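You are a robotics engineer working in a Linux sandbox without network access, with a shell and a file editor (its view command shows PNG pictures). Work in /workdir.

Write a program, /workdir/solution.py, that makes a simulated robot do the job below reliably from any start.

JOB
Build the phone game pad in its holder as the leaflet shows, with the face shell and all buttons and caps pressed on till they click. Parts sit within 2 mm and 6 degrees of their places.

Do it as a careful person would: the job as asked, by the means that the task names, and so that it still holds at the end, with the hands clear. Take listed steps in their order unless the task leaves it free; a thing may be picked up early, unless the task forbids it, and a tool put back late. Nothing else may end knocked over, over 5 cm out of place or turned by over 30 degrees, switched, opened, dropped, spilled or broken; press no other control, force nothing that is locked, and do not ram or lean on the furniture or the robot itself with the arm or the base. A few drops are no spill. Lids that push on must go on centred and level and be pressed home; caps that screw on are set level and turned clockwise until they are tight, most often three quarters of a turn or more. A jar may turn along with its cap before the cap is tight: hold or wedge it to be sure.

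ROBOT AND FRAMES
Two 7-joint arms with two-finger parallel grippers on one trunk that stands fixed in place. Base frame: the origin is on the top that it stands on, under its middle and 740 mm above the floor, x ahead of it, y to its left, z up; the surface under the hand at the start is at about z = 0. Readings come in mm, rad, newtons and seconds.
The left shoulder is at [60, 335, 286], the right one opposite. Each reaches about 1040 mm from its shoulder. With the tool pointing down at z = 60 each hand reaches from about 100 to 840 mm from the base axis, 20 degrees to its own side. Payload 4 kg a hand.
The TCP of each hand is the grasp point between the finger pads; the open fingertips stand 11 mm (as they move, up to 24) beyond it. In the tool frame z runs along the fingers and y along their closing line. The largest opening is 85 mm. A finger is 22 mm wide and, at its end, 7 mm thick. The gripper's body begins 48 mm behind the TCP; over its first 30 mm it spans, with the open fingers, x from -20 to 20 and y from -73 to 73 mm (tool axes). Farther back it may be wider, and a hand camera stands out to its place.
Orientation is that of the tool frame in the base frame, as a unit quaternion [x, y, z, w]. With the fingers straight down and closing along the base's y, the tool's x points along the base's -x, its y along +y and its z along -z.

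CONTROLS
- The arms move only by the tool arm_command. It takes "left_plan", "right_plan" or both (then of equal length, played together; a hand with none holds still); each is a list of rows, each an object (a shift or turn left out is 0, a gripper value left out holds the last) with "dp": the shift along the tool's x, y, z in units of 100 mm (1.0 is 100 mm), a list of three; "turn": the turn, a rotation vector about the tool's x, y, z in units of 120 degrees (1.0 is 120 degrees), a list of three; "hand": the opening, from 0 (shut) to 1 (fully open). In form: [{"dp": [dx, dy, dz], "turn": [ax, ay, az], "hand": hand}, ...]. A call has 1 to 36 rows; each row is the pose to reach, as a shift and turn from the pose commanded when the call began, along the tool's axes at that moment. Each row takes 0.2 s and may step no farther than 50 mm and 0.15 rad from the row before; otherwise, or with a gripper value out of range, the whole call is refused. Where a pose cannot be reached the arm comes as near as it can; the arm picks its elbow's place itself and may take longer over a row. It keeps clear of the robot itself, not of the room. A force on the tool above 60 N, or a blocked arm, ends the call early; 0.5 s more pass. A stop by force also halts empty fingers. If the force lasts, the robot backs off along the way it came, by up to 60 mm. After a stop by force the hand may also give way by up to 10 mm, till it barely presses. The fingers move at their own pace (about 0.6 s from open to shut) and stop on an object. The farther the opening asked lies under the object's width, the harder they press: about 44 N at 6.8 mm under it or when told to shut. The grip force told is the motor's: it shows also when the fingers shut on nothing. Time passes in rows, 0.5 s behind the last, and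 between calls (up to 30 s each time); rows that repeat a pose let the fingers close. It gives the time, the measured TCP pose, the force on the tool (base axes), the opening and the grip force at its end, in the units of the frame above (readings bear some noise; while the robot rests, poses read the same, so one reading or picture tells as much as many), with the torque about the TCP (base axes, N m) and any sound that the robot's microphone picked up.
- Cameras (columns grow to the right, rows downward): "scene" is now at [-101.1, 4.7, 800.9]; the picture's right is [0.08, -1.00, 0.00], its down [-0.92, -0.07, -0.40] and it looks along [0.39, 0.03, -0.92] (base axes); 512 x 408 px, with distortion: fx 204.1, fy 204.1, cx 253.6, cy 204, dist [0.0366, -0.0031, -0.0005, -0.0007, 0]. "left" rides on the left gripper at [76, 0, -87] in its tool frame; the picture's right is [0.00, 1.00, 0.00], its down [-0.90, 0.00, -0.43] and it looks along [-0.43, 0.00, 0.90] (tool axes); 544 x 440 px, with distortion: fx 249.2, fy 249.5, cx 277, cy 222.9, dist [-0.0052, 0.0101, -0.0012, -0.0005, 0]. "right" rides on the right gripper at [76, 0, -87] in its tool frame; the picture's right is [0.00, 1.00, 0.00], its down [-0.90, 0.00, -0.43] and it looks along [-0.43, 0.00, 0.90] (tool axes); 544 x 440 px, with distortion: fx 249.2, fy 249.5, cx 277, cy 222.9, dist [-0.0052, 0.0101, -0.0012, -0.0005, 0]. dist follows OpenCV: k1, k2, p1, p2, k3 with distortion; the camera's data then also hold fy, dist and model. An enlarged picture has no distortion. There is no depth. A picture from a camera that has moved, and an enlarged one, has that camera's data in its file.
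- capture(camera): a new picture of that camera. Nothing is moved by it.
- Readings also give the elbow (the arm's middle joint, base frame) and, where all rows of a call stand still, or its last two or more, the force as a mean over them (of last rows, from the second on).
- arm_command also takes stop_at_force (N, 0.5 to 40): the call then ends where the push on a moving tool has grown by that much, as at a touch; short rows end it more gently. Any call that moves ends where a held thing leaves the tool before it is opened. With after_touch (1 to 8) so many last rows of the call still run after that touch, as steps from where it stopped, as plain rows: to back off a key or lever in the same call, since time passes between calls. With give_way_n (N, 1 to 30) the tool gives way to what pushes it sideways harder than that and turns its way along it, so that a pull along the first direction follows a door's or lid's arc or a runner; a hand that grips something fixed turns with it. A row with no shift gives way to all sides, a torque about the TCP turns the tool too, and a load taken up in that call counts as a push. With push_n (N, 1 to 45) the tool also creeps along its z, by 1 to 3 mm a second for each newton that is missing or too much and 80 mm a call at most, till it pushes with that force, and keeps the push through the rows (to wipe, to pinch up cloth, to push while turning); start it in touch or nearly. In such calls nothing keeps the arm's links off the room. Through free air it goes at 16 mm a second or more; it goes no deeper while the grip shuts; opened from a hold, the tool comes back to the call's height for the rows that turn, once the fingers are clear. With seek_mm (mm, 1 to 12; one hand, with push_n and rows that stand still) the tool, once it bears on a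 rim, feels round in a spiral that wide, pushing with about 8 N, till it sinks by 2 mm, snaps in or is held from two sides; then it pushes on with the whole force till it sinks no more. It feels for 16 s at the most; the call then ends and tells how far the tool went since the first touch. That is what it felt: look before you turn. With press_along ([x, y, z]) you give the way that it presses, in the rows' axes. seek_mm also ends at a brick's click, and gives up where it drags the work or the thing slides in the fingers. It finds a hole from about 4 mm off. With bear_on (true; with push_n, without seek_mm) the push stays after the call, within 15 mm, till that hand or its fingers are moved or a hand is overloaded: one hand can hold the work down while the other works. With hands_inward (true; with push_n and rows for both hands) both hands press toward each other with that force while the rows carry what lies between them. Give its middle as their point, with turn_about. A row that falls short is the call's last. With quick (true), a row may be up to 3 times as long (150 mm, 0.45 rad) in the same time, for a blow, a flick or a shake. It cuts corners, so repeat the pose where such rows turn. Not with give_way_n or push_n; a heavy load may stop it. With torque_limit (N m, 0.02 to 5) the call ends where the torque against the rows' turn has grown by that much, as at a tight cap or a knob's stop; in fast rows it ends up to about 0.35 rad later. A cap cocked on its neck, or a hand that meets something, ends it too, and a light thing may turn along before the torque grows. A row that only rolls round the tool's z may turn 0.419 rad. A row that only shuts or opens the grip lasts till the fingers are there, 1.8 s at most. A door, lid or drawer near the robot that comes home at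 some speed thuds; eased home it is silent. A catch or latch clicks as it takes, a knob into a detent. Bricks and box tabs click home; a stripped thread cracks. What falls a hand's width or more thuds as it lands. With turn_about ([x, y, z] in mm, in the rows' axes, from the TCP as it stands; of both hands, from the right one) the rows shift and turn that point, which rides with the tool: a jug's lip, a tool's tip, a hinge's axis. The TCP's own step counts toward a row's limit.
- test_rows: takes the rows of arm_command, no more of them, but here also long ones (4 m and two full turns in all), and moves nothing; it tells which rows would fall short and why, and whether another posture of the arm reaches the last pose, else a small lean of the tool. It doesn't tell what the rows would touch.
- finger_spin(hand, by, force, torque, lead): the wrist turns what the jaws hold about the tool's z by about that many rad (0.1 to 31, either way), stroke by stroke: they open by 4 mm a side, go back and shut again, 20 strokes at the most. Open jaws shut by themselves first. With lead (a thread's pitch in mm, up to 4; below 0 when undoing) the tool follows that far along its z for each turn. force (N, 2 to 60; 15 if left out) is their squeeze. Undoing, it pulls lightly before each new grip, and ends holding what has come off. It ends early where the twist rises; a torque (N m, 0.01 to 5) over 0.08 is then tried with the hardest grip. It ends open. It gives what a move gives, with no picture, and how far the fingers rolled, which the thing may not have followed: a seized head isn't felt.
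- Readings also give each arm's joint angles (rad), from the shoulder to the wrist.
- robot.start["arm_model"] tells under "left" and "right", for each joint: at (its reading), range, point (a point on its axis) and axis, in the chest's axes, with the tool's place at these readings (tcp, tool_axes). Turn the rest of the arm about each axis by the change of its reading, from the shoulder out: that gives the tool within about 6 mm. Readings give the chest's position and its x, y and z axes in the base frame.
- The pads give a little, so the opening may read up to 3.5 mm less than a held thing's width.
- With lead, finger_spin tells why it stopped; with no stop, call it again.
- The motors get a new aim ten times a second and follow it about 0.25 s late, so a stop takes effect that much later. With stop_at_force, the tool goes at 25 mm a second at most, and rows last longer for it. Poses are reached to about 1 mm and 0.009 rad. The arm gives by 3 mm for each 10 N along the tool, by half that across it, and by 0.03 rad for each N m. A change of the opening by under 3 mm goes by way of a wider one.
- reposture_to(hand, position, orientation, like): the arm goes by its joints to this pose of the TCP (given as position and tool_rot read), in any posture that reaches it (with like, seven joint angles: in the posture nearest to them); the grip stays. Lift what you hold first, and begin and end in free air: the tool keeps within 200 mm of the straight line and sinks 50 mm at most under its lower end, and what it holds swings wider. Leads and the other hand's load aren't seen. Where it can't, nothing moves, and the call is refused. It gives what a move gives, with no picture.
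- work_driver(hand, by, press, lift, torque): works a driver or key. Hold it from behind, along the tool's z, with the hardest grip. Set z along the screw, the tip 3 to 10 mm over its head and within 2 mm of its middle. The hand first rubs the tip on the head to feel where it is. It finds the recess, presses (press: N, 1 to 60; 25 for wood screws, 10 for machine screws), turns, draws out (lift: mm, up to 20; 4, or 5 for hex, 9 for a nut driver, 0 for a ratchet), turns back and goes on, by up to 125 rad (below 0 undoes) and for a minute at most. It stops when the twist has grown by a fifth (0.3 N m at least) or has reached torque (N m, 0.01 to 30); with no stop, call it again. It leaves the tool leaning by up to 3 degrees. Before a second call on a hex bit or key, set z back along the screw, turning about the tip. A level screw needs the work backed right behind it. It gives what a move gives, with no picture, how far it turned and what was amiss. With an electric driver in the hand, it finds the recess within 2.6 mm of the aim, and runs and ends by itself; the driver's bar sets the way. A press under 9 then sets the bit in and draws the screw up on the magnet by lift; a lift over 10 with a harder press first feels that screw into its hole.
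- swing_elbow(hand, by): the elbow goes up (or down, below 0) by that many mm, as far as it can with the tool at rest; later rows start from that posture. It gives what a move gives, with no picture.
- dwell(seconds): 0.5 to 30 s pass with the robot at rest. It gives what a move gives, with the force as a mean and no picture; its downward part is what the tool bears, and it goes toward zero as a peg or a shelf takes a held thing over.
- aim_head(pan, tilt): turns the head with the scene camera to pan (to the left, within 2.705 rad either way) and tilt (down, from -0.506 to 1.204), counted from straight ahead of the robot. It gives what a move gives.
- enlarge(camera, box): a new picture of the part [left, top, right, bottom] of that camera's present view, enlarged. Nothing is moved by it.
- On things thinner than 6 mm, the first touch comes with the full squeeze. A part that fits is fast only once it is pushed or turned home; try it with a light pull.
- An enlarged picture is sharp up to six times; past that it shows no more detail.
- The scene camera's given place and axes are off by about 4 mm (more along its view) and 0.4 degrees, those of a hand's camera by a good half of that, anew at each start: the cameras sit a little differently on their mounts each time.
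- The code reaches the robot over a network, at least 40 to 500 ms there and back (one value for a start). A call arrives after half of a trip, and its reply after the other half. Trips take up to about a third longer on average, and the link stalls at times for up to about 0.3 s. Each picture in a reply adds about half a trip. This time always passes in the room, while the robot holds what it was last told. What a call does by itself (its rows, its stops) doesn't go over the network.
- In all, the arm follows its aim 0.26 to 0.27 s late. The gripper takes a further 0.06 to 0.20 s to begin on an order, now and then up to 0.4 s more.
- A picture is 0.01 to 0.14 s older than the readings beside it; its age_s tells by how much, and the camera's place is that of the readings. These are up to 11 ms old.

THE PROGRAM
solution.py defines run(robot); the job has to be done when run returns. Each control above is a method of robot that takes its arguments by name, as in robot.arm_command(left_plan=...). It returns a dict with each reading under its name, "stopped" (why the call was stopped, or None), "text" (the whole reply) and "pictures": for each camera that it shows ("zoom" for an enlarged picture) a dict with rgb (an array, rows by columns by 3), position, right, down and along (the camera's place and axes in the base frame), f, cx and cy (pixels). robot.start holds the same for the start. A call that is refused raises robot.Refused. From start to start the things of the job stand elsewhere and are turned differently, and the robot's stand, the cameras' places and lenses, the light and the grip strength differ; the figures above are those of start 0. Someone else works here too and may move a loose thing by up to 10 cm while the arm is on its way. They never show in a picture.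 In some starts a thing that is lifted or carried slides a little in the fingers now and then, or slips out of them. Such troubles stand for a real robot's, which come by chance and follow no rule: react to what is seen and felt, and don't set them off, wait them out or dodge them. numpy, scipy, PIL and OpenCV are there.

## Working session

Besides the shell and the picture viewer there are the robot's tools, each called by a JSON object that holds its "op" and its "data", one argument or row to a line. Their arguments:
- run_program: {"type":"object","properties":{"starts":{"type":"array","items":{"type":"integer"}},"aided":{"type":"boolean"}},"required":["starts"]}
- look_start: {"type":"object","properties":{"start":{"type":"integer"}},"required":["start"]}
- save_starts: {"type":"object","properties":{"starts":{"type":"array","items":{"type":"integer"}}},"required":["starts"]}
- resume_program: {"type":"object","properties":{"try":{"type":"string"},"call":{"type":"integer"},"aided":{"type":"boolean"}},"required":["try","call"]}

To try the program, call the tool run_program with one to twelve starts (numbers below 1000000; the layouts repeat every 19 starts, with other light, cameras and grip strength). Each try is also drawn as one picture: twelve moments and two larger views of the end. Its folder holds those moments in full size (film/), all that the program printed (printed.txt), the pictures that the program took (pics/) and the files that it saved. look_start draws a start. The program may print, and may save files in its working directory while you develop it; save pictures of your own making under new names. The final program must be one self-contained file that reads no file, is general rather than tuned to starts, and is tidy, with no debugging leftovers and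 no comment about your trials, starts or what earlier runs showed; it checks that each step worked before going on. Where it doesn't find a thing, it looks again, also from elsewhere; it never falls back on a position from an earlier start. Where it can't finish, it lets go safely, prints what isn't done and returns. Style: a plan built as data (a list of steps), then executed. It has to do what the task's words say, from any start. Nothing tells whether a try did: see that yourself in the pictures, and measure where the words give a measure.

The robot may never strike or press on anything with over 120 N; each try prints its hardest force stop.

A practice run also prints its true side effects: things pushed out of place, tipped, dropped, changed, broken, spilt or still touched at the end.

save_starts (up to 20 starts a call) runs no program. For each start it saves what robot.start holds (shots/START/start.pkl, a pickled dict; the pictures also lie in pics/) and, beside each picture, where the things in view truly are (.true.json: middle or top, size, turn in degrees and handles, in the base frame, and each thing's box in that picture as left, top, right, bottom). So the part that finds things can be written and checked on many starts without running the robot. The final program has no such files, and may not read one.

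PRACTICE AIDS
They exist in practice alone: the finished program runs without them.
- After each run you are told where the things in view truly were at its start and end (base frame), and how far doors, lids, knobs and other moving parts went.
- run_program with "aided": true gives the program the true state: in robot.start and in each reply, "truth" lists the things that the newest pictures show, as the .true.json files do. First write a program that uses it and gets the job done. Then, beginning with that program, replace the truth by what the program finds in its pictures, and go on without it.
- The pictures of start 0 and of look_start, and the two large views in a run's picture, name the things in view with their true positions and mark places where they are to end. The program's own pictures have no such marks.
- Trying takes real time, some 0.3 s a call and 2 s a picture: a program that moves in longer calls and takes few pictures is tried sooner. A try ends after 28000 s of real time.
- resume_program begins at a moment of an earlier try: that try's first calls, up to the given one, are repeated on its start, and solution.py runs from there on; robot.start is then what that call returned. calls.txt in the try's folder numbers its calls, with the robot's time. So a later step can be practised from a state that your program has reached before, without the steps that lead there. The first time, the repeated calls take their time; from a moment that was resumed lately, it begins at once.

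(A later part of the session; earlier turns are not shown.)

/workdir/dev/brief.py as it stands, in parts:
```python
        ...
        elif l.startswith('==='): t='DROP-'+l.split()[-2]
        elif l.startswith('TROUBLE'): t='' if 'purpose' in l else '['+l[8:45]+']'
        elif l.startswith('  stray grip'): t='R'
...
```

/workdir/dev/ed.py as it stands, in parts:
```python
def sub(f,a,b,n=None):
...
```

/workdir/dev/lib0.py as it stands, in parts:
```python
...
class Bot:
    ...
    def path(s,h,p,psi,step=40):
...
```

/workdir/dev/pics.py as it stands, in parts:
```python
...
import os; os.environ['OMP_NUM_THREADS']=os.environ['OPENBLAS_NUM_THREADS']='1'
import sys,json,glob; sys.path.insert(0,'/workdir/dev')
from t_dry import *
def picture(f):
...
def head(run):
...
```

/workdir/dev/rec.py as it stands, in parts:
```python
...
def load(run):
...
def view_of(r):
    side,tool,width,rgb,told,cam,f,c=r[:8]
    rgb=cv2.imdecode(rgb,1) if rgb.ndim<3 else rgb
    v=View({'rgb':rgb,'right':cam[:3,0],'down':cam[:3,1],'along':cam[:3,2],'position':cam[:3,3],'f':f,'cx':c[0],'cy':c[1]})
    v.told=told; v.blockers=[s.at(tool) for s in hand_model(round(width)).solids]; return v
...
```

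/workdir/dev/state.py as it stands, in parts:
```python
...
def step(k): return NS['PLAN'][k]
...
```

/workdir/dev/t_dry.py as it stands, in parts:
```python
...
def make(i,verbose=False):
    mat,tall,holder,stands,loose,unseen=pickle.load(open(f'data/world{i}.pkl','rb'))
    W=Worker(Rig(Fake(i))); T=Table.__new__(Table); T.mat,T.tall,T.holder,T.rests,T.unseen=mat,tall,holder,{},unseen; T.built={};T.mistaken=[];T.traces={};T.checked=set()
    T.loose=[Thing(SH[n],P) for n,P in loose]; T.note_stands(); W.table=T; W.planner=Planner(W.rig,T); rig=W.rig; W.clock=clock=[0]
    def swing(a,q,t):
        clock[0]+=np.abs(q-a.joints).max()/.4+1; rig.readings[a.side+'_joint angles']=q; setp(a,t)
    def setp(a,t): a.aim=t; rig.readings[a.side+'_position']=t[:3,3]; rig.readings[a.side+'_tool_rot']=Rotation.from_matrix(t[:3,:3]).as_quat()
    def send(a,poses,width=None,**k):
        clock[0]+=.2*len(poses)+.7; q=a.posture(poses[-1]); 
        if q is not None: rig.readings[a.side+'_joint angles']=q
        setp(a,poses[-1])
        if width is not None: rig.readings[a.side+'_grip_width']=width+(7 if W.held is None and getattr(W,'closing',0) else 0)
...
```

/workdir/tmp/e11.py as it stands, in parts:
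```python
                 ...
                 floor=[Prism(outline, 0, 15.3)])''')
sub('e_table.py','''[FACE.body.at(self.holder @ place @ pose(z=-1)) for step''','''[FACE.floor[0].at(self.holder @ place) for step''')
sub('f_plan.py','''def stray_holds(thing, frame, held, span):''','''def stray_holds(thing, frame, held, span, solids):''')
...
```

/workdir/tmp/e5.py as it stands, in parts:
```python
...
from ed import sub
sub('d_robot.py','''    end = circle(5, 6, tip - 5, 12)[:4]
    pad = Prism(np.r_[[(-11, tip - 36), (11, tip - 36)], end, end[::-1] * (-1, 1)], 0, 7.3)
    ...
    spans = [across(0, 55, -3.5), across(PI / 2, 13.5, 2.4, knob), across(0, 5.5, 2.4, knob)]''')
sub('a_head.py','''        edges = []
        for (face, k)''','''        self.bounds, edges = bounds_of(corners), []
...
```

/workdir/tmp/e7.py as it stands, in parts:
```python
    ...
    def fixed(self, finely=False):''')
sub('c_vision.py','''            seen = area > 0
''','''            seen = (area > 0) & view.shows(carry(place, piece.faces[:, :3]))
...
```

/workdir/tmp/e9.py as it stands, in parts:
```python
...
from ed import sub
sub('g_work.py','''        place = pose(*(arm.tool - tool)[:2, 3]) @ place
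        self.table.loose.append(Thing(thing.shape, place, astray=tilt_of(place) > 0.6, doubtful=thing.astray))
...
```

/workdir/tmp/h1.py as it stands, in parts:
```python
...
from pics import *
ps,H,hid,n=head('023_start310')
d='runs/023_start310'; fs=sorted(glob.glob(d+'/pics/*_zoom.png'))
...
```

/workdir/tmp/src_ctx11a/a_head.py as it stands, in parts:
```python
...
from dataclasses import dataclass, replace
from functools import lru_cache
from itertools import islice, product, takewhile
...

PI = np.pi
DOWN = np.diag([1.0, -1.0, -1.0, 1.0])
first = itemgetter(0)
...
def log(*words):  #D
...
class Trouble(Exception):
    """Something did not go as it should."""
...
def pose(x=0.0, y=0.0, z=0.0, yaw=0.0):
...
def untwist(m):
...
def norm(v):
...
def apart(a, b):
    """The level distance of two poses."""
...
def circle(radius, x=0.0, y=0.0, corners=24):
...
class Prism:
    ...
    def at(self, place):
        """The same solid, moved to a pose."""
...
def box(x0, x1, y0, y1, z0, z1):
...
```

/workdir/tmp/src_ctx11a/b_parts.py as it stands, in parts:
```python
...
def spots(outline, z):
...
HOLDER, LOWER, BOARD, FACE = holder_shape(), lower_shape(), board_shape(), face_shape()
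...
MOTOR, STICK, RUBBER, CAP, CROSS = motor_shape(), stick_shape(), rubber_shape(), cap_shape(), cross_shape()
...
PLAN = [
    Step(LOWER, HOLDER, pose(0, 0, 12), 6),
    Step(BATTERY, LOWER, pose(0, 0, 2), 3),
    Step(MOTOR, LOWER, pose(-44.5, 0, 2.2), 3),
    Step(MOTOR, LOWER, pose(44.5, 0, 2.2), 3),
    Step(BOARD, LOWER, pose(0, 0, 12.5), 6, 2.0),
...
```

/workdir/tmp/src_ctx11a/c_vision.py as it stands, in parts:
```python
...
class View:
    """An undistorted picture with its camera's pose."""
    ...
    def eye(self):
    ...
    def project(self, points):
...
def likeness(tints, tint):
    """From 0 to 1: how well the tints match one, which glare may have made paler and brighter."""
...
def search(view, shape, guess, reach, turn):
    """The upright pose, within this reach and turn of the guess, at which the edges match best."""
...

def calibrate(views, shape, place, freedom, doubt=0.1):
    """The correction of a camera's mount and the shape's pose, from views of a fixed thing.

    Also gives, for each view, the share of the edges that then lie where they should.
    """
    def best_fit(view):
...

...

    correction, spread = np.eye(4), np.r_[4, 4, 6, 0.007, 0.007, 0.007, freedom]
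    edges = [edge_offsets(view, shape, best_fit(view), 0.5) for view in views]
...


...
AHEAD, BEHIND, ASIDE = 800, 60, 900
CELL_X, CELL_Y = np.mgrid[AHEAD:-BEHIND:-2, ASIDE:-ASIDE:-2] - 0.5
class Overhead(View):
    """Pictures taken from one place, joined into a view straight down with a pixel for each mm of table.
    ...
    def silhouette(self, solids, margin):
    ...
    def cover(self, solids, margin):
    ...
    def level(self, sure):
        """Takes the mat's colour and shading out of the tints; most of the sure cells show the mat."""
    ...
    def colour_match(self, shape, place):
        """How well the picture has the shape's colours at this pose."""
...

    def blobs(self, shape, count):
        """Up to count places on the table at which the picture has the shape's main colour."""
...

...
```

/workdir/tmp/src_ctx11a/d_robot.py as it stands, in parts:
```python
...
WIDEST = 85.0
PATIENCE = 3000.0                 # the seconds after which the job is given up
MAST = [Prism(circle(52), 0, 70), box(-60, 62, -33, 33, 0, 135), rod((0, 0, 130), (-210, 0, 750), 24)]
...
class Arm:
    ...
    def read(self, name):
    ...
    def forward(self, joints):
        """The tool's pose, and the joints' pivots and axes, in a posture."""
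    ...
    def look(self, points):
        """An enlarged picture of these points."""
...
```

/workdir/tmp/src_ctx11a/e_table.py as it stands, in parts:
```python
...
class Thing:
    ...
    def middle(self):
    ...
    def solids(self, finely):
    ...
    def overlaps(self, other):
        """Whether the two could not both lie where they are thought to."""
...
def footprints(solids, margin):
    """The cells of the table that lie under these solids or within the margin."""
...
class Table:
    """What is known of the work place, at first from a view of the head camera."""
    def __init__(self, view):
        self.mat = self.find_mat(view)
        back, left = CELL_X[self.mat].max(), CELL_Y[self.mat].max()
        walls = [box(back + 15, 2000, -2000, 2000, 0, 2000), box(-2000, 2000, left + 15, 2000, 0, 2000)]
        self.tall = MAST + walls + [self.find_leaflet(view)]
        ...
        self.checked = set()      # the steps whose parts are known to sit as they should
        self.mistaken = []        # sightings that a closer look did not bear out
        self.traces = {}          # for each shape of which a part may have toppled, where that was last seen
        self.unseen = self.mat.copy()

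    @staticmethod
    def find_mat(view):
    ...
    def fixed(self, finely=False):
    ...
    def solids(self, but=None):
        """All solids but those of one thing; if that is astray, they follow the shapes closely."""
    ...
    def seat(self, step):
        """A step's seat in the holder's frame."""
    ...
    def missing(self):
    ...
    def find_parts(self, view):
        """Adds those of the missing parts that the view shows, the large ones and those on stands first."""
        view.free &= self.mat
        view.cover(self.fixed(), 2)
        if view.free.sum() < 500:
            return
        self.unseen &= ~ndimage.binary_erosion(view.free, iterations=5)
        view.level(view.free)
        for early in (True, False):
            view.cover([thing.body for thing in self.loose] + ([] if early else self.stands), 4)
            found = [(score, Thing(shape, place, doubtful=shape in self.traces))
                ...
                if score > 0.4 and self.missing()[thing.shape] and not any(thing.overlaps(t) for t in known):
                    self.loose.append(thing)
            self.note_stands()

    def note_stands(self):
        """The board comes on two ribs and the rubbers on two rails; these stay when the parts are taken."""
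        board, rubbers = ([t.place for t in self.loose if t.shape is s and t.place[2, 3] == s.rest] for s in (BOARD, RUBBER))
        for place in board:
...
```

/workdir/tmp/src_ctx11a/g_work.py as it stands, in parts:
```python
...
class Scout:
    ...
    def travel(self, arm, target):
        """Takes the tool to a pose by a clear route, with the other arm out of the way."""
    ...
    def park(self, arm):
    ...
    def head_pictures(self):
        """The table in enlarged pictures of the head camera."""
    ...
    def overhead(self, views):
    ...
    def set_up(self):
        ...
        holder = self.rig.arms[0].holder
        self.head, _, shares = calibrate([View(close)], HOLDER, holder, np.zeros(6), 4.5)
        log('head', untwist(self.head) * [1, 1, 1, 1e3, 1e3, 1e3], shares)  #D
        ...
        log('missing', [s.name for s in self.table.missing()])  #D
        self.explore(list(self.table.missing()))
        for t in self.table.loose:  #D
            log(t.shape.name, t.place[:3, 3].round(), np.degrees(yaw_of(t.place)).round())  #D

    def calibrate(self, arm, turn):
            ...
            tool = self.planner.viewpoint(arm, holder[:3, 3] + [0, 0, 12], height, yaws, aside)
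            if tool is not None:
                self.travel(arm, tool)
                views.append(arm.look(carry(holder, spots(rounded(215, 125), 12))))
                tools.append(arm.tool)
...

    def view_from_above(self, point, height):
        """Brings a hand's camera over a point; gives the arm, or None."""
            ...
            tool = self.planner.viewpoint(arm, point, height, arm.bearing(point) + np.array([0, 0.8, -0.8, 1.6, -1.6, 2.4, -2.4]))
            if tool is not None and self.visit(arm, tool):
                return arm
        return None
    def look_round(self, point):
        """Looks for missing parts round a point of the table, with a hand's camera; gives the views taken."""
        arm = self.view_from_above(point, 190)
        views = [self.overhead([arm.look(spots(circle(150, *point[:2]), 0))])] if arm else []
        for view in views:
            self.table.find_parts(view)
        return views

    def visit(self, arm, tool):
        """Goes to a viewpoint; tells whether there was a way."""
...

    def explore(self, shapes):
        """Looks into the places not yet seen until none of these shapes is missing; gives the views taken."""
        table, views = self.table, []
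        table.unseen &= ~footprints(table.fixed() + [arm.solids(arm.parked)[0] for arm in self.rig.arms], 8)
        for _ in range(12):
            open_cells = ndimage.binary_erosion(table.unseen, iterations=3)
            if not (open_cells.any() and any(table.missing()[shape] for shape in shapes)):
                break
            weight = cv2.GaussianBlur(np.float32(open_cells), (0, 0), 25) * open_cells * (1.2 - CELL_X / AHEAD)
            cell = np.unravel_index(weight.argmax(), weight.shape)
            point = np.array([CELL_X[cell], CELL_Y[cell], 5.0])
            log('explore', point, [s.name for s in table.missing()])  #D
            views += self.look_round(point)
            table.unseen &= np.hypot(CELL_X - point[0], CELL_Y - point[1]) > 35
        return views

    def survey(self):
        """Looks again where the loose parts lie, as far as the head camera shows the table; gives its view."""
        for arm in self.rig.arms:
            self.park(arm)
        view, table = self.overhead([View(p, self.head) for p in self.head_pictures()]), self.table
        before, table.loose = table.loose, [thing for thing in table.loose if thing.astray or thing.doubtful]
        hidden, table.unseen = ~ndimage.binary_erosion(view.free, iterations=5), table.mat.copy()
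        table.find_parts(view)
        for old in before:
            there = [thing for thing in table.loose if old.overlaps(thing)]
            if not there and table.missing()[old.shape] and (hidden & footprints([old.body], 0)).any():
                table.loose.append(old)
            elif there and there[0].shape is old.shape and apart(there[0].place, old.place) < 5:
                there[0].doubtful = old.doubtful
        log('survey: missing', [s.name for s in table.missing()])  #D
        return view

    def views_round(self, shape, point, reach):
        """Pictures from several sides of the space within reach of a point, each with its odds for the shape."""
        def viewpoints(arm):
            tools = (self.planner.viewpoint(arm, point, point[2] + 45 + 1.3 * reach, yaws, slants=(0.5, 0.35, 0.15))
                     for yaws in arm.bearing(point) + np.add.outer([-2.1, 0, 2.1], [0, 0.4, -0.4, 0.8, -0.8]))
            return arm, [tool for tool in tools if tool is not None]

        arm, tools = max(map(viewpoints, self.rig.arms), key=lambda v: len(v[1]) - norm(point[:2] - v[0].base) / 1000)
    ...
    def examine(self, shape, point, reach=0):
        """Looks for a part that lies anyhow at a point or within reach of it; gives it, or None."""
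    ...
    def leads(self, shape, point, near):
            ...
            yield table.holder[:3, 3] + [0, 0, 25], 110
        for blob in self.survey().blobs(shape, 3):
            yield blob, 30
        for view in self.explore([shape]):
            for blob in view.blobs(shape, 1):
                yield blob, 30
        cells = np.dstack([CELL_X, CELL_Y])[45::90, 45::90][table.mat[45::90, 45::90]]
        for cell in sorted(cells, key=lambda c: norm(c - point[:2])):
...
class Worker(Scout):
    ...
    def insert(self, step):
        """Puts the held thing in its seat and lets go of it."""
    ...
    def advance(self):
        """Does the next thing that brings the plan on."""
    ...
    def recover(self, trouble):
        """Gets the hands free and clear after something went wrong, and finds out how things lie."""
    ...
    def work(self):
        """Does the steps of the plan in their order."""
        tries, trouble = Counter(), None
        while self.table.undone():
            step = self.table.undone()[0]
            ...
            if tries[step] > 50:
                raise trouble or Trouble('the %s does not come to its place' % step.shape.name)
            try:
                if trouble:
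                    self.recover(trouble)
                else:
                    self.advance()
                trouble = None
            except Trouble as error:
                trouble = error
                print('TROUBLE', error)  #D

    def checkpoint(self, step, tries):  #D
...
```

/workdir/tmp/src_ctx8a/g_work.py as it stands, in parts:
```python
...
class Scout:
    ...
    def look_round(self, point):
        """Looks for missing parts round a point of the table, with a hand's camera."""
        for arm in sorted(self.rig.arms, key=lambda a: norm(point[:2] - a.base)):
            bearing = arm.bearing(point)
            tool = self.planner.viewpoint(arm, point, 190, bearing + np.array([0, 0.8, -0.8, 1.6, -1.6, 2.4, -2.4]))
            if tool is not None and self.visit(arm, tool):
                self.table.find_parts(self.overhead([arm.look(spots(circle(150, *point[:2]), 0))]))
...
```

```bash
cd /workdir && cat > tmp/e12.py <<'EOF'
import sys; sys.path.insert(0,'/workdir/dev')
from ed import sub
sub('c_vision.py','''def calibrate(views, shape, place, freedom, doubt=0.1):
    """The correction of a camera's mount and the shape's pose, from views of a fixed thing.

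    Also gives, for each view, the share of the edges that then lie where they should.
''','''def calibrate(views, shape, place, freedom, depth=6.0, doubt=0.1):
    """The correction of a camera's mount and the shape's pose, from views of a fixed thing.

    Freedom is how far the shape's pose may be off, and depth how far the camera's along its view.
    Also gives, for each view, the share of the edges that then lie where they should.
''')
sub('c_vision.py','np.r_[4, 4, 6, 0.007','np.r_[4, 4, depth, 0.007')
a=open('/workdir/src/c_vision.py').read(); i=a.index('    def blobs(self, shape, count):')
a=a[:i]+'''    def lifted(self, cell, z):
        """The point at a height that shows in a cell."""
        return self.eye + ([CELL_X[cell].mean(), CELL_Y[cell].mean(), 0] - self.eye) * (1 - z / self.eye[2])

    def sightings(self, shape, count):
        """Up to count poses at which the shape may stand, each with a score from 0 to 1."""
        (tint, points), found = shape.patches[0], []
        alike = cv2.GaussianBlur(np.float32(likeness(self.tints, tint) * self.free), (0, 0), shape.radius / 6 + 0.5)
        peaks = np.argwhere((alike > 0.12) & (alike == ndimage.maximum_filter(alike, int(shape.radius) + 2)))
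        for cell in sorted(map(tuple, peaks), key=lambda c: -alike[c])[:count]:
            x, y, _ = self.lifted(cell, shape.rest + points[0, 2])
            place, edges = search(self, shape, pose(x, y, shape.rest), 4 + 0.4 * shape.radius, PI)
            turns = (0, PI) if shape.period > PI and len(shape.patches) > 1 else (0,)
            colour, turn = max((self.colour_match(shape, place @ pose(yaw=t)), t) for t in turns)
            found.append((edges * np.sqrt(colour), place @ pose(yaw=turn)))
        return found

    def suspects(self, shapes):
        """What shows on the free mat, as points with the likeliest of the shapes for each; the best first."""
        def resemblance(shape):
            colour = likeness(self.tints[patch], shape.patches[0][0]).mean()
            return (0.2 + colour) * np.exp(-np.log(4 * patch.sum() / shape.area) ** 2 / 2)

        strange = np.float32((norm(self.tints[..., 1:]) > 0.07) & self.free)
        labels, count = ndimage.label(cv2.GaussianBlur(strange, (0, 0), 1.5) > 0.6)
        found = []
        for patch in (labels == k + 1 for k in range(count if shapes else 0)):
            shape = max(shapes, key=resemblance)
            found.append((resemblance(shape), self.lifted(patch, shape.middle[2]), shape))
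        return [(point, shape) for score, point, shape in sorted(found, key=first, reverse=True) if score > 0.1]
'''
open('/workdir/src/c_vision.py','w').write(a)
sub('e_table.py','box(back + 15, 2000, -2000, 2000, 0, 2000), box(-2000, 2000, left + 15, 2000, 0, 2000)','box(back - 5, 2000, -2000, 2000, 0, 2000), box(-2000, 2000, left - 5, 2000, 0, 2000)')
sub('e_table.py','''        self.unseen = self.mat.copy()
''','''        self.unseen = self.mat.copy()
''')
sub('e_table.py','''        """Adds those of the missing parts that the view shows, the large ones and those on stands first."""
        view.free &= self.mat
        view.cover(self.fixed(), 2)
        if view.free.sum() < 500:
            return
''','''        """Adds those of the missing parts that the view shows, the large ones and those on stands first.

        Gives the suspects for parts that are still missing.
        """
        view.free &= self.mat
        view.cover(self.fixed(), 2)
        if view.free.sum() < 500:
            return []
''')
sub('e_table.py','''                    self.loose.append(thing)
            self.note_stands()
''','''                    self.loose.append(thing)
            self.note_stands()
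        view.cover([thing.body for thing in self.loose], 6)
        view.free &= self.inner
        return view.suspects(self.missing())
''')
sub('e_table.py','''        self.mat = self.find_mat(view)
''','''        self.mat = self.find_mat(view)
        self.inner = ndimage.binary_erosion(self.mat, iterations=20)
''')
EOF
python3 tmp/e12.py && ./build.sh && cat > tmp/h3.py <<'EOF'
import sys; sys.path.insert(0,'/workdir/dev')
from pics import *
def head2(run,depth=0):
    ps,H,hid,n=head(run); d='runs/'+run; t=open(d+'/printed.txt').read()
    m=re.findall(r'left calibrated \[.*?\] \[.*?\] \[(.*?)\] (\S+)',t)[-1]; holder=pose(*map(float,m[0].split()),0,np.radians(float(m[1])))
    close=picture(sorted(glob.glob(d+'/pics/*_zoom.png'))[15])
    H2,_,sh=calibrate([View(close)],HOLDER,holder,np.zeros(6),depth,4.5)
    return ps,H,H2,hid,n,holder,sh
def one(run):
    ps,H,H2,hid,n,holder,sh=head2(run); out=[n,untwist(H)[2].round(),untwist(H2)[:3].round(),sh.round(2)]
    tr=[t for t in pickle.load(open(f'data/survey{n%19}.pkl','rb'))['truth'].values()]
    for h in (H,H2):
        V=[View(p,h) for p in ps]; T=Table(Overhead(V,hid)); T.holder=holder; s=T.find_parts(Overhead(V,hid))
        out+=['| L %.0f R %.0f B %.0f'%(CELL_Y[T.mat].max()-T.holder[1,3],CELL_Y[T.mat].min()-T.holder[1,3],CELL_X[T.mat].max()-T.holder[0,3]),len(T.loose)]
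    return out+[[(p[:2].astype(int).tolist(),x.name[:5]) for p,x in s]]
if __name__=='__main__':
  from multiprocessing import Pool
  for o in Pool(2).imap(one,[os.path.basename(d) for d in sorted(glob.glob('runs/02[23]_*'))]): print(*o)
EOF
timeout 560 python3 tmp/h3.py | cut -c1-230
```

```text
200 -2.0 [-2.  0. -0.] [0.77] | L 599 R -605 B 449 20 | L 597 R -603 B 447 20 []
201 -10.0 [-0.  3. -0.] [0.58] | L 608 R -612 B 455 19 | L 604 R -604 B 451 19 []
202 -2.0 [-0. -0.  0.] [0.95] | L 595 R -597 B 444 20 | L 595 R -595 B 442 20 []
203 -2.0 [0. 1. 0.] [0.96] | L 594 R -598 B 444 20 | L 592 R -596 B 442 20 []
204 -1.0 [ 0.  2. -0.] [0.99] | L 595 R -599 B 444 20 | L 593 R -599 B 444 20 []
205 -12.0 [-0.  1. -0.] [0.87] | L 609 R -607 B 451 20 | L 601 R -601 B 447 20 []
206 -8.0 [ 6. -0. -0.] [0.84] | L 599 R -599 B 445 17 | L 599 R -593 B 441 17 []
207 -7.0 [-2.  5. -0.] [0.86] | L 599 R -599 B 443 20 | L 597 R -593 B 439 20 []
208 -1.0 [-1.  3. -0.] [0.95] | L 595 R -597 B 442 19 | L 595 R -595 B 442 19 []
209 -5.0 [1. 2. 0.] [0.95] | L 600 R -598 B 446 19 | L 598 R -594 B 444 19 []
210 1.0 [ 1.  2. -0.] [0.67] | L 598 R -604 B 450 19 | L 598 R -606 B 450 19 []
211 -4.0 [ 1. -1.  0.] [0.83] | L 595 R -601 B 448 19 | L 593 R -597 B 446 19 []
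305 -4.0 [0. 2. 0.] [0.91] | L 601 R -601 B 445 19 | L 599 R -599 B 445 18 [([79, -127], 'direc')]
306 -6.0 [1. 1. 0.] [0.98] | L 602 R -602 B 447 19 | L 600 R -598 B 445 19 []
307 3.0 [-0. -1.  0.] [0.8] | L 595 R -599 B 445 20 | L 597 R -601 B 445 20 []
308 -3.0 [-2. -1.  0.] [0.82] | L 599 R -587 B 446 17 | L 595 R -587 B 444 17 [([4, 372], 'thumb')]
309 2.0 [ 0. -1.  0.] [0.74] | L 599 R -601 B 448 18 | L 599 R -603 B 448 18 []
310 -3.0 [ 1. -2.  0.] [0.99] | L 595 R -597 B 444 20 | L 593 R -597 B 444 20 []
313 -25.0 [-2.  2. -0.] [0.97] | L 618 R -616 B 454 17 | L 598 R -602 B 444 17 [([4, 365], 'teal '), ([-11, 379], 'teal ')]
316 -6.0 [1. 1. 0.] [0.67] | L 593 R -599 B 444 20 | L 591 R -593 B 440 20 []
317 7.0 [-1.  2.  0.] [0.66] | L 599 R -601 B 446 20 | L 603 R -607 B 450 20 []
319 -5.0 [2. 2. 0.] [0.91] | L 594 R -598 B 441 20 | L 590 R -594 B 439 20 []
320 -18.0 [ 2.  1. -0.] [0.9] | L 607 R -615 B 451 17 | L 601 R -601 B 443 17 []
321 4.0 [0. 0. 0.] [0.61] | L 599 R -605 B 445 20 | L 601 R -607 B 447 20 []
```

```bash
cd /workdir && cat > tmp/h4.py <<'EOF'
import sys; sys.path.insert(0,'/workdir/tmp')
from h3 import *
ims=[]
for run in ('023_start313','023_start308'):
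    ps,H,H2,hid,n,holder,sh=head2(run); V=[View(p,H2) for p in ps]; T=Table(Overhead(V,hid)); T.holder=holder; o=Overhead(V,hid); T.find_parts(o)
    im=cv2.convertScaleAbs(o.rgb,alpha=1.6); f=cv2.resize(np.uint8(o.free),None,fx=2,fy=2).astype(bool); im[~f,2]=np.minimum(im[~f,2].astype(int)+50,255)
    ims.append(im[520:,330:780,::-1])
cv2.imwrite('tmp/rec.png',np.hstack(ims))
EOF
timeout 200 python3 tmp/h4.py
```

```text
(no output)
```

View /workdir/tmp/rec.png

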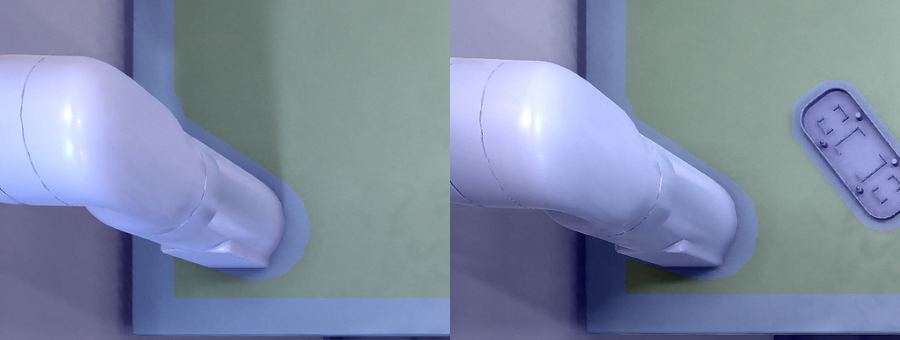

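```bash
cd /workdir && cat > tmp/h5.py <<'EOF'
import sys; sys.path.insert(0,'/workdir/tmp')
from h3 import *
def patches(o,thr):
    strange = np.float32((norm(o.tints[..., 1:]) > thr) & o.free)
    labels, count = ndimage.label(cv2.GaussianBlur(strange, (0, 0), 1.5) > 0.6)
    return [labels==k+1 for k in range(count)]
def one(run):
    ps,H,H2,hid,n,holder,sh=head2(run); V=[View(p,H2) for p in ps]; T=Table(Overhead(V,hid)); T.holder=holder; o=Overhead(V,hid); T.find_parts(o)
    o2=Overhead(V,hid); o2.free&=T.mat; o2.cover(T.fixed(),2); o2.level(o2.free); o2.cover(T.stands,2)
    out=[n]
    for thr in (0.07,0.08,0.09):
        P=patches(o2,thr); sizes=[]
        for t in T.loose:
            if t.shape.rest: continue
            s=o2.silhouette([t.body],0); a=max([p.sum() for p in P if (p&s).any()],default=0)*4/t.shape.area
            sizes.append((round(a,2),t.shape.name[:5]))
        out+=['|',[int(p.sum()*4) for p in patches(o,thr)],'%.2f %s'%min(sizes),'%.1f'%max(sizes)[0]]
    return out
from multiprocessing import Pool
for o in Pool(2).imap(one,[os.path.basename(d) for d in sorted(glob.glob('runs/023_*'))+glob.glob('runs/022_start20[1359]')]): print(*o)
EOF
timeout 500 python3 tmp/h5.py | cut -c1-200
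```

```text
305 | [236, 1732] 0.69 thumb 1.7 | [212, 96, 64] 0.64 stick 1.6 | [204] 0.57 thumb 1.6
306 | [] 0.58 stick 1.8 | [] 0.54 rumbl 1.8 | [] 0.50 rumbl 1.7
307 | [] 0.60 stick 1.8 | [] 0.53 stick 1.8 | [] 0.51 stick 1.7
308 | [588] 0.63 rumbl 1.6 | [264, 4] 0.58 rumbl 1.6 | [] 0.47 rumbl 1.6
309 | [] 0.71 rumbl 1.7 | [] 0.63 thumb 1.7 | [] 0.60 thumb 1.6
310 | [24, 1164] 0.41 shoul 1.7 | [] 0.41 shoul 1.6 | [] 0.40 shoul 1.6
313 | [24, 144, 228] 0.65 stick 1.7 | [] 0.61 direc 1.7 | [] 0.54 stick 1.7
316 | [244] 0.64 direc 1.6 | [104, 4] 0.58 direc 1.6 | [] 0.49 direc 1.6
317 | [6988] 0.68 rumbl 1.5 | [12, 2228, 8] 0.63 rumbl 1.5 | [48] 0.57 rumbl 1.4
319 | [] 0.63 rumbl 1.8 | [] 0.55 rumbl 1.8 | [] 0.50 rumbl 1.7
320 | [] 0.48 teal  1.7 | [] 0.48 teal  1.7 | [] 0.48 direc 1.7
321 | [] 0.62 thumb 1.7 | [] 0.59 thumb 1.7 | [] 0.58 rumbl 1.7
201 | [] 0.68 stick 1.8 | [] 0.65 rumbl 1.8 | [] 0.60 direc 1.8
203 | [32, 228] 0.57 thumb 1.5 | [] 0.53 thumb 1.5 | [] 0.53 thumb 1.5
209 | [5340, 24, 8, 12] 0.65 stick 1.6 | [40, 28, 368, 196] 0.61 rumbl 1.6 | [] 0.54 rumbl 1.6
205 | [] 0.68 stick 1.8 | [] 0.61 stick 1.8 | [] 0.53 rumbl 1.8
```

```bash
cd /workdir && cat > tmp/e13.py <<'EOF'
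import sys; sys.path.insert(0,'/workdir/dev')
from ed import sub
sub('c_vision.py','(norm(self.tints[..., 1:]) > 0.07)','(norm(self.tints[..., 1:]) > 0.09)')
sub('e_table.py','''        """Adds those of the missing parts that the view shows, the large ones and those on stands first.

        Gives the suspects for parts that are still missing.
        """
''','''        """Adds those of the missing parts that the view shows, the large ones and those on stands first."""
''')
sub('e_table.py','''            return []
''','''            return
''')
sub('e_table.py','''        return view.suspects(self.missing())
''','''        self.suspects = view.suspects(self.missing())[:3]
''')
sub('e_table.py','''        self.mistaken = [] ''','''        self.suspects = []        # points at which missing parts may lie, each with the likeliest shape
        self.mistaken = [] ''')
sub('g_work.py','np.zeros(6), 4.5)','np.zeros(6), depth=0, doubt=4.5)')
sub('g_work.py','''        self.explore(list(self.table.missing()))
''','')
sub('g_work.py','''            if tool is not None:
                self.travel(arm, tool)
                views.append(''','''            if tool is not None and self.visit(arm, tool):
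                views.append(''')
sub('g_work.py','''        """Looks for missing parts round a point of the table, with a hand's camera; gives the views taken."""
        arm = self.view_from_above(point, 190)
        views = [self.overhead([arm.look(spots(circle(150, *point[:2]), 0))])] if arm else []
        for view in views:
            self.table.find_parts(view)
        return views
''','''        """Looks for missing parts round a point of the table, with a hand's camera."""
        arm = self.view_from_above(point, 190)
        if arm:
            self.table.find_parts(self.overhead([arm.look(spots(circle(150, *point[:2]), 0))]))
''')
a=open('/workdir/src/g_work.py').read(); i=a.index('    def explore(self, shapes):'); j=a.index('    def views_round(')
a=a[:i]+'''    def explore(self, shapes):
        """Looks at the suspects and into the places not yet seen, until none of these shapes is missing."""
        table = self.table
        table.unseen &= ~footprints(table.fixed() + [arm.solids(arm.parked)[0] for arm in self.rig.arms], 8)
        for _ in range(15):
            open_cells = ndimage.binary_erosion(table.unseen, iterations=3) & table.inner
            if not any(table.missing()[shape] for shape in shapes):
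                break
            if table.suspects:
                point, shape = table.suspects.pop(0)
                log('suspect', point, shape.name)  #D
                thing = table.missing()[shape] and self.examine(shape, point, 30)
                table.loose += [thing] if thing else []
            elif open_cells.any():
                weight = cv2.GaussianBlur(np.float32(open_cells), (0, 0), 25) * open_cells * (1.2 - CELL_X / AHEAD)
                cell = np.unravel_index(weight.argmax(), weight.shape)
                point = np.array([CELL_X[cell], CELL_Y[cell], 5.0])
                log('explore', point, [s.name for s in table.missing()])  #D
                table.unseen &= np.hypot(CELL_X - point[0], CELL_Y - point[1]) > 35
                self.look_round(point)

    def survey(self):
        """Looks again where the loose parts lie, as far as the head camera shows the table.

        A part that is not recognised counts as still there unless bare mat shows in its place.
        """
        for arm in self.rig.arms:
            self.park(arm)
        view, table = self.overhead([View(p, self.head) for p in self.head_pictures()]), self.table
        before, table.loose = table.loose, [thing for thing in table.loose if thing.astray or thing.doubtful]
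        table.unseen = table.mat.copy()
        table.find_parts(view)
        for old in before:
            there = [thing for thing in table.loose if old.overlaps(thing)]
            outline = view.silhouette([old.body], 0)
            if not there and table.missing()[old.shape] and (view.plain & outline).sum() <= outline.sum() / 2:
                table.loose.append(old)
            elif there and there[0].shape is old.shape and apart(there[0].place, old.place) < 5:
                there[0].doubtful = old.doubtful
        log('survey: missing', [s.name for s in table.missing()])  #D

'''+a[j:]
open('/workdir/src/g_work.py','w').write(a)
sub('g_work.py','''        for blob in self.survey().blobs(shape, 3):
            yield blob, 30
        for view in self.explore([shape]):
            for blob in view.blobs(shape, 1):
                yield blob, 30
''','''        self.survey()
        self.explore([shape])
''')
sub('g_work.py','''        tries, trouble = Counter(), None
''','''        tries, task = Counter(), partial(self.explore, list(self.table.missing()))
''')
sub('g_work.py','''                raise trouble or Trouble('the %s does not come to its place' % step.shape.name)
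            try:
                if trouble:
                    self.recover(trouble)
                else:
                    self.advance()
                trouble = None
            except Trouble as error:
                trouble = error
                print('TROUBLE', error)  #D
''','''                raise Trouble('the %s does not come to its place' % step.shape.name)
            try:
                task()
                task = self.advance
            except Trouble as trouble:
                task = partial(self.recover, trouble)
                print('TROUBLE', trouble)  #D
''')
sub('a_head.py','import lru_cache','import lru_cache, partial')
EOF
python3 tmp/e13.py && ./build.sh && python3 - <<'EOF'
s=open('/workdir/dev/t_dry.py').read()
s=s.replace("T.built={};T.mistaken=[]","T.built={};T.suspects=[];T.inner=ndimage.binary_erosion(mat,iterations=20);T.tall=tall[:3]+[tall[3].at(pose(holder[0,3]+440-tall[3].bounds[0][0])),tall[4].at(pose(0,holder[1,3]+588-tall[4].bounds[0][1]))]+tall[5:];T.mistaken=[]")
open('/workdir/dev/t_dry.py','w').write(s)
EOF
(timeout 550 python3 dev/t_dry.py 0 2 4 6 8 10 12 14 16 18 > tmp/d0.txt 2>&1 & timeout 550 python3 dev/t_dry.py 1 3 5 7 9 11 13 15 17 > tmp/d1.txt 2>&1; wait); cat tmp/d0.txt tmp/d1.txt | cut -c1-200
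```

```text
0 sim 528 s cpu 5 s R L L L L L L L L L L L R R R R R R R R*thumb(t14) R
2 sim 606 s cpu 6 s L L L R*rumbl(t25) R L L L R L L*face (t0) L L L R*shoul(t14) R R R R L L L R
4 sim 544 s cpu 6 s R R R L L L L L L L L R R*shoul(t14) R R L R R R R R
6 sim 588 s cpu 5 s L L R L L L L R L*stick(t14) L L R R L*shoul(t14) L R R R R R R R
8 sim 579 s cpu 7 s R R L L L L L R L*stick(t14) R R R L L R R R R R R L
10 sim 532 s cpu 5 s L R R R R L L L L L L L L L L L L*yello(t14) L R R R
12 sim 565 s cpu 5 s R R L L L L L L R L*face (t0) R R L L L L L L L L R
14 sim 563 s cpu 9 s L R R R R L L L R L R R R R R R R R R R*thumb(t14) L
16 sim 721 s cpu 8 s R L L*rumbl(t14) R L*rumbl(t35) L L L*conta(t0) R L L*stick(t25) R L R L L L*shoul(t14) L L L L L R R L
18 sim 585 s cpu 5 s L L*batte(t14) R R L L L L L L L L L R L R R L*yello(t14) L L L R
1 sim 570 s cpu 6 s R R R R*rumbl(t0) R R L L L R R R L R*shoul(t25) R L L L L L L L
3 sim 568 s cpu 6 s R R R L L L L R L*stick(t14) L R L L L L R L R R L L
5 sim 586 s cpu 6 s R L*batte(t25) R L L L L L L L L L L R*shoul(t35) R R R R*pink (t14) R R R R R
7 sim 619 s cpu 5 s R R L L*rumbl(t14) R R L L R L*stick(t25) R R L L L L L L R*yello(t14) R R R L
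9 sim 570 s cpu 7 s L L L L L L L L L R R L R R*purpl(t14) R R L L R R R
11 sim 571 s cpu 6 s L R*batte(t14) R R L L L L L L*stick(t14) R R R R R R R R R R R R
13 sim 579 s cpu 7 s L R*batte(t14) R L L L L L L L L L L R R L R R R R R*thumb(t35) R
15 sim 557 s cpu 6 s L L L L L L L L R L R*home (t35) L L R L L R R R R R
17 sim 600 s cpu 5 s R L L L L L L R L*stick(t14) R L R R L*shoul(t14) L L L L R R R L
```

```bash
cd /workdir && cat > tmp/h6.py <<'EOF'
import sys; sys.path.insert(0,'/workdir/tmp')
from h3 import *
from rec import load,view_of
def one(run):
    ps,H,H2,hid,n,holder,sh=head2(run); V=[View(p,H2) for p in ps]; T=Table(Overhead(V,hid)); T.holder=holder; T.find_parts(Overhead(V,hid))
    W=make(n%19); W.table=T; out=[n,[s.name[:5] for s in T.missing()],[(p[:2].astype(int).tolist(),x.name[:5]) for p,x in T.suspects]]
    t=open('runs/'+run+'/printed.txt').read().split('--- 0')[0]; k=t.count('  explore'); R=load(run); 
    c=sum(len(m.split()) for m in re.findall(r'calibrated .*\[(.*?)\]\n',t))
    for r in R[c:c+k]:
        put(W.rig,W.rig.arms[r[0]=='right'],r[1]); m=T.missing(); T.find_parts(W.overhead([view_of(r)])); put(W.rig,W.rig.arms[r[0]=='right'],W.rig.arms[r[0]=='right'].forward(W.rig.arms[r[0]=='right'].parked)[0])
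        out+=['|',*[s.name[:5] for s in m-T.missing()],*[('?',p[:2].astype(int).tolist(),x.name[:5]) for p,x in T.suspects]]
    return out
from multiprocessing import Pool
for o in Pool(2).imap(one,['023_start%d'%k for k in (305,306,308,309,313,320)]+['022_start%d'%k for k in (201,206,208,209,210,211)]): print(*o)
ps,H,H2,hid,n,holder,sh=head2('023_start310'); V=[View(p,H2) for p in ps]; T=Table(Overhead(V,hid)); T.holder=holder; T.find_parts(Overhead(V,hid))
fs=sorted(glob.glob('runs/023_start310/pics/*_zoom.png')); heads=[f for f in fs if json.load(open(f[:-4]+'.json'))['position'][2]>700]
W=make(6); T.loose=[]
for s in PLAN[:7]: T.built[s]=T.seat(s)
T.find_parts(Overhead([View(picture(f),H2) for f in heads[16:31]],MAST+[s for a in W.rig.arms for s in a.solids(a.joints)]))
print([s.name for s in T.missing()],[(p.round(),s.name) for p,s in T.suspects])
EOF
timeout 500 python3 tmp/h6.py | cut -c1-400
```

```text
305 ['shoul', 'direc'] [([80, -128], 'direc')] | | shoul
306 ['rumbl'] [] | rumbl
308 ['shoul', 'pink ', 'thumb'] [] | shoul pink  thumb
309 ['shoul', 'pink '] [] | ('?', [-5, 573], 'pink ') | pink  | | | | shoul
313 ['home ', 'purpl', 'teal '] [] | home  teal  ('?', [187, -513], 'purpl') | | | | | ('?', [513, -328], 'purpl') |
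320 ['batte', 'rumbl', 'stick'] [] | stick | batte | | | | ('?', [571, 452], 'rumbl') | | | | | |
201 ['stick'] [] | stick
206 ['batte', 'rumbl', 'stick'] [] | stick | batte | | | | ('?', [571, 451], 'rumbl')
208 ['yello'] [] | | yello
209 ['thumb'] [] | | thumb
210 ['shoul'] [] | | shoul
211 ['rumbl'] [] | rumbl
['stick module'] []
```

```bash
cd /workdir && cat > tmp/h7.py <<'EOF'
import sys; sys.path.insert(0,'/workdir/tmp')
from h3 import *
ps,H,H2,hid,n,holder,sh=head2('023_start310'); V=[View(p,H2) for p in ps]; T=Table(Overhead(V,hid)); T.holder=holder; T.find_parts(Overhead(V,hid))
fs=sorted(glob.glob('runs/023_start310/pics/*_zoom.png')); heads=[f for f in fs if json.load(open(f[:-4]+'.json'))['position'][2]>700]
W=make(6); T.loose=[]
for s in PLAN[:7]: T.built[s]=T.seat(s)
o=Overhead([View(picture(f),H2) for f in heads[16:31]],MAST+[s for a in W.rig.arms for s in a.solids(a.joints)]); T.find_parts(o)
u=(o.project(np.array([190,-20,8.]))/2).round().astype(int); s=np.s_[u[1]-6:u[1]+7,u[0]-6:u[0]+7]
print((norm(o.tints[s][...,1:])*100).astype(int)); print((o.tints[s][...,0]*100).astype(int)); print(o.free[s].all(), STICK.area, [(t.shape.name,t.place[:2,3].round()) for t in T.loose if t.shape is STICK])
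EOF
timeout 500 python3 tmp/h7.py | cut -c1-400
```

```text
[[ 1  1  0  1  1  2  3  4  2  1  0  1  0]
 [ 1  1  1  3  2  2  4  3  1  1  1  2  0]
 [ 1  2  1  2  5  4  5  6  8  7  4  1  0]
 [ 1  2  8 13 16 15 16 16 17 15  4  0  0]
 [ 1  1 11 24 27 25 24 23 21 18  5  0  0]
 [ 1  1  9 23 24 23 22 21 19 16  5  1  0]
 [ 1  1  5 18 18 16 14 13 10  7  1  1  1]
 [ 1  1  0  3  3  8  8  5  0  1  1  1  0]
 [ 1  1  1  0  0  7  9  6  1  3  1  1  0]
 [ 1  1  1  0  0  3  8  3  1  1  1  2  0]
 [ 0  0  1  0  0  1  2  1  0  1  1  0  0]
 [ 1  1  1  1  0  1  0  0  0  0  1  1  0]
 [ 0  1  0  1  0  0  0  0  0  1  1  0  0]]
[[ -2  -2 -33 -39 -46 -50 -49 -50 -51 -50 -10  -7  -3]
 [ -4  -6 -48 -46 -46 -45 -45 -45 -47 -50 -18  -8  -3]
 [ -6 -10 -45 -44 -38 -29  -7  -2  10  26  -4 -10  -5]
 [-11 -16 -24  29  28  15   8   1  -6 -21 -27  -9  -3]
 [-11 -15 -53  -4 -12 -15 -19 -23 -26 -31 -27  -9  -5]
 [-10 -16 -47  -3  -8 -12 -15 -20 -24 -29 -25 -11  -6]
 [-11 -20 -43 -16 -36 -45 -38 -51 -64 -55 -31 -13  -7]
 [-10 -20 -35 -67 -82 -55   4 -34 -76 -54 -27 -11  -5]
 [ -7 -16 -32 -54 -69 -47  20 -18 -58 -42 -20  -7  -2]
 [ -4 -10 -18 -29 -32 -33  16 -17 -22 -16  -9  -3   0]
 [ -1  -3  -5  -5  -7  -6  -5  -7  -7  -4  -3   0   1]
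 [ -1  -1  -2  -3  -2  -3  -3  -3  -2  -2  -1   0   2]
 [  1   0   0  -1   0  -1   0   0  -2  -2  -1   1   2]]
True 281.7384120978346 [('stick module', array([255., 415.]))]
```

```bash
cd /workdir && python3 - <<'EOF'
import sys; sys.path.insert(0,'/workdir/dev')
from ed import sub
sub('c_vision.py','(0, 0), 1.5) > 0.6)','(0, 0), 1.5) > 0.55)')
sub('c_vision.py','if score > 0.1]','if score > 0.05]')
EOF
./build.sh; timeout 280 python3 tmp/h6.py | cut -c1-300; timeout 280 python3 dev/t_flow.py 1 2 3 4 | cut -c1-900
```

```text
305 ['shoul', 'direc'] [([80, -128], 'direc')] | | shoul
306 ['rumbl'] [] | rumbl
308 ['shoul', 'pink ', 'thumb'] [] | shoul pink  thumb
309 ['shoul', 'pink '] [] | ('?', [-5, 573], 'pink ') | pink  | | | | shoul
313 ['home ', 'purpl', 'teal '] [] | home  teal  ('?', [187, -513], 'purpl') | | | | | ('?', [513, -327], 'purpl') |
320 ['batte', 'rumbl', 'stick'] [] | stick | batte | | | | ('?', [571, 452], 'rumbl') | | | | | |
201 ['stick'] [] | stick
206 ['batte', 'rumbl', 'stick'] [] | stick | batte | | | | ('?', [571, 452], 'rumbl')
208 ['yello'] [] | ('?', [-4, 571], 'yello') | yello
209 ['thumb'] [] | | thumb
210 ['shoul'] [] | | shoul
211 ['rumbl'] [] | rumbl
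['stick module'] [(array([192., -19.,   8.]), 'stick module')]
1 sim 1757 cpu 43 |0 |1 |2 [TROUBLE slip] c125 c27 c110 c27 c27 c27 c27 |3 [TROUBLE slip] c125 c27 c27 [TAKE BACK False] c38 c38 c38 c38 c38 |4 |5 |6 |7 |8 |9 |10 |11 |12 [TROUBLE slip] c125 c25 c25 c25 |13 c125 c19 c19 c125 c110 c19 c19 c19 [TROUBLE slip] c125 c19 c19 c19 [TROUBLE the purple button has slid in the fingers] [TAKE BACK True] c19 [TROUBLE slip] c125 c110 c19 |14 [TAKE BACK True] c19 [TROUBLE slip] c125 c19 c110 c19 c19 [TROUBLE slip] c125 c110 S c125 c19 c125 c125 c19 |15 |16 |17 |18 [TROUBLE slip] c125 c23 c23 c125 c23 |19
2 sim 2314 cpu 85 |0 |1 [TAKE BACK False] c38 c38 c38 c38 c125 c110 S c38 |2 |3 [TAKE BACK False] c27 c27 c27 c125 c110 c27 c27 c125 c27 c110 c27 c27 c125 c110 S c27 c27 c27 |4 |5 [TAKE BACK False] c30 [TROUBLE slip] c125 c110 c30 c30 c30 c30 |6 |7 |8 [TAKE BACK False] c24 [TROUBLE slip] c125 c24 c24 c125 c24 [TROUBLE the stick module has slid in the fingers] [TROUBLE slip] c125 S [TAKE BACK False] c24 c24 c125 c24 c110 c24 c24 c125 c24 c110 c24 S c30 c24 c24 c125 c24 c110 c24 c24 [TAKE BACK False] c24 c24 c24 c125 c24 c110 c24 S c24 c24 |9 |10 |11 [TROUBLE slip] c125 c25 c25 [TAKE BACK True] c25 c125 c110 c25 c25 c125 c110 c25 c25 c25 c125 c25 c25 c125 c25 [TROUBLE slip] c125 c110 c25 c25 [TROUBLE slip] c125 c25 c110 c25 [TROUBLE slip] c125 c110 S c25 |12 [TROUBLE slip] c125 c25 c110 c25 S c25 |13 |14 c125 c19 c19 c125 c19 c19 c19 |15 |16 |17 |18 |19
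3 sim 1064 cpu 28 |0 |1 |2 [TROUBLE slip] c125 c27 |3 |4 [TROUBLE slip] c125( c82 c82).. [TROUBLE slip] c125 c82 S c125 c82 |5 |6 [TROUBLE slip] c125 c30 |7 |8 |9 |10 |11 |12 |13 |14 |15 [TROUBLE the pink button has slid in the fingers] |16 |17 |18 |19
4 sim 549 cpu 8 |0 |1 |2 |3 |4 |5 |6 |7 |8 |9 |10 |11 |12 |13 |14 |15 |16 |17 |18 |19
```

```bash
cd /workdir && python3 - <<'EOF'
import sys; sys.path.insert(0,'/workdir/dev')
from ed import sub
sub('e_table.py','ndimage.binary_erosion(self.mat, iterations=20)','ndimage.binary_erosion(self.mat, iterations=20) & (CELL_X > 0)')
sub('g_work.py','''                task = partial(self.recover, trouble)
                print('TROUBLE', trouble)  #D
''','''                print('Recovering at the %s: %s' % (step.shape.name, trouble))
                task = partial(self.recover, trouble)
''')
sub('a_head.py','PI = np.pi\n','PI = np.pi\n')
sub('d_robot.py','PATIENCE = 3000.0 ','PATIENCE = 4000.0 ')
s=open('/workdir/dev/brief.py').read()
s=s.replace("elif l.startswith('TROUBLE'): t='' if 'purpose' in l else '['+l[8:45]+']'","elif l.startswith(('TROUBLE','Recovering')): t='' if 'purpose' in l else '['+l.split(': ',1)[-1].replace('TROUBLE ','')[:40]+']'\n        elif l.startswith('  suspect'): t='?'")
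open('/workdir/dev/brief.py','w').write(s)
EOF
cat > dev/lint.py <<'EOF'
import ast,re,collections,builtins,symtable
src=open('/workdir/solution.py').read(); tree=ast.parse(src)
words=collections.Counter(re.findall(r'[A-Za-z_]\w*',re.sub(r'"""(.|\n)*?"""|#.*','',src)))
defs=set()
for n in ast.walk(tree):
    if isinstance(n,(ast.FunctionDef,ast.ClassDef)): defs.add(n.name)
    if isinstance(n,(ast.Import,ast.ImportFrom)): defs|={(a.asname or a.name) for a in n.names}
    if isinstance(n,ast.Name) and isinstance(n.ctx,ast.Store): defs.add(n.id)
    if isinstance(n,ast.Attribute) and isinstance(n.ctx,ast.Store): defs.add(n.attr)
    if isinstance(n,ast.arg): defs.add(n.arg)
print('unused',[d for d in defs if words[d]<2])
top=symtable.symtable(src,'s','exec'); G={s.get_name() for s in top.get_symbols() if s.is_assigned() or s.is_imported() or s.is_namespace()}|set(dir(builtins))
def walk(t):
    for s in t.get_symbols():
        if s.is_global() and s.get_name() not in G: print('undefined',t.get_name(),s.get_name())
    for c in t.get_children(): walk(c)
walk(top)
for f in ast.walk(tree):
    if isinstance(f,ast.FunctionDef):
        st={n.id for n in ast.walk(f) if isinstance(n,ast.Name) and isinstance(n.ctx,ast.Store)}|{a.arg for a in f.args.args}; ld={n.id for n in ast.walk(f) if isinstance(n,ast.Name) and isinstance(n.ctx,ast.Load)}
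        if st-ld-{'_','self'}: print('unused local',f.name,st-ld-{'_','self'})
L=src.splitlines(); print(len(L),'lines; >120:',sum(len(l)>120 for l in L),'max',max(map(len,L)))
EOF
./build.sh final && python3 dev/lint.py && python3 -c "import solution" && grep -n "log(\|RECORD\|#D" solution.py | head
```

```text
unused ['run', '__post_init__']
unused local set_up {'shares'}
unused local let_go {'thing'}
unused local insert {'touched'}
2304 lines; >120: 32 max 143
501:    log = np.log(np.float32(rgb) + 10)
530:    gx, gy = np.gradient(np.log(image + 15), axis=(0, 1))
700:    odds = {tint: np.clip(np.log(lit(tint)[seen] / usual[seen] + 1e-9), -2, 2).reshape(known.shape)
794:        greys = np.log(view.sample(view.project(carry(place, rings)), view.smoothed(0.8)) + 10)
927:            return (0.2 + colour) * np.exp(-np.log(4 * patch.sum() / shape.area) ** 2 / 2)
```

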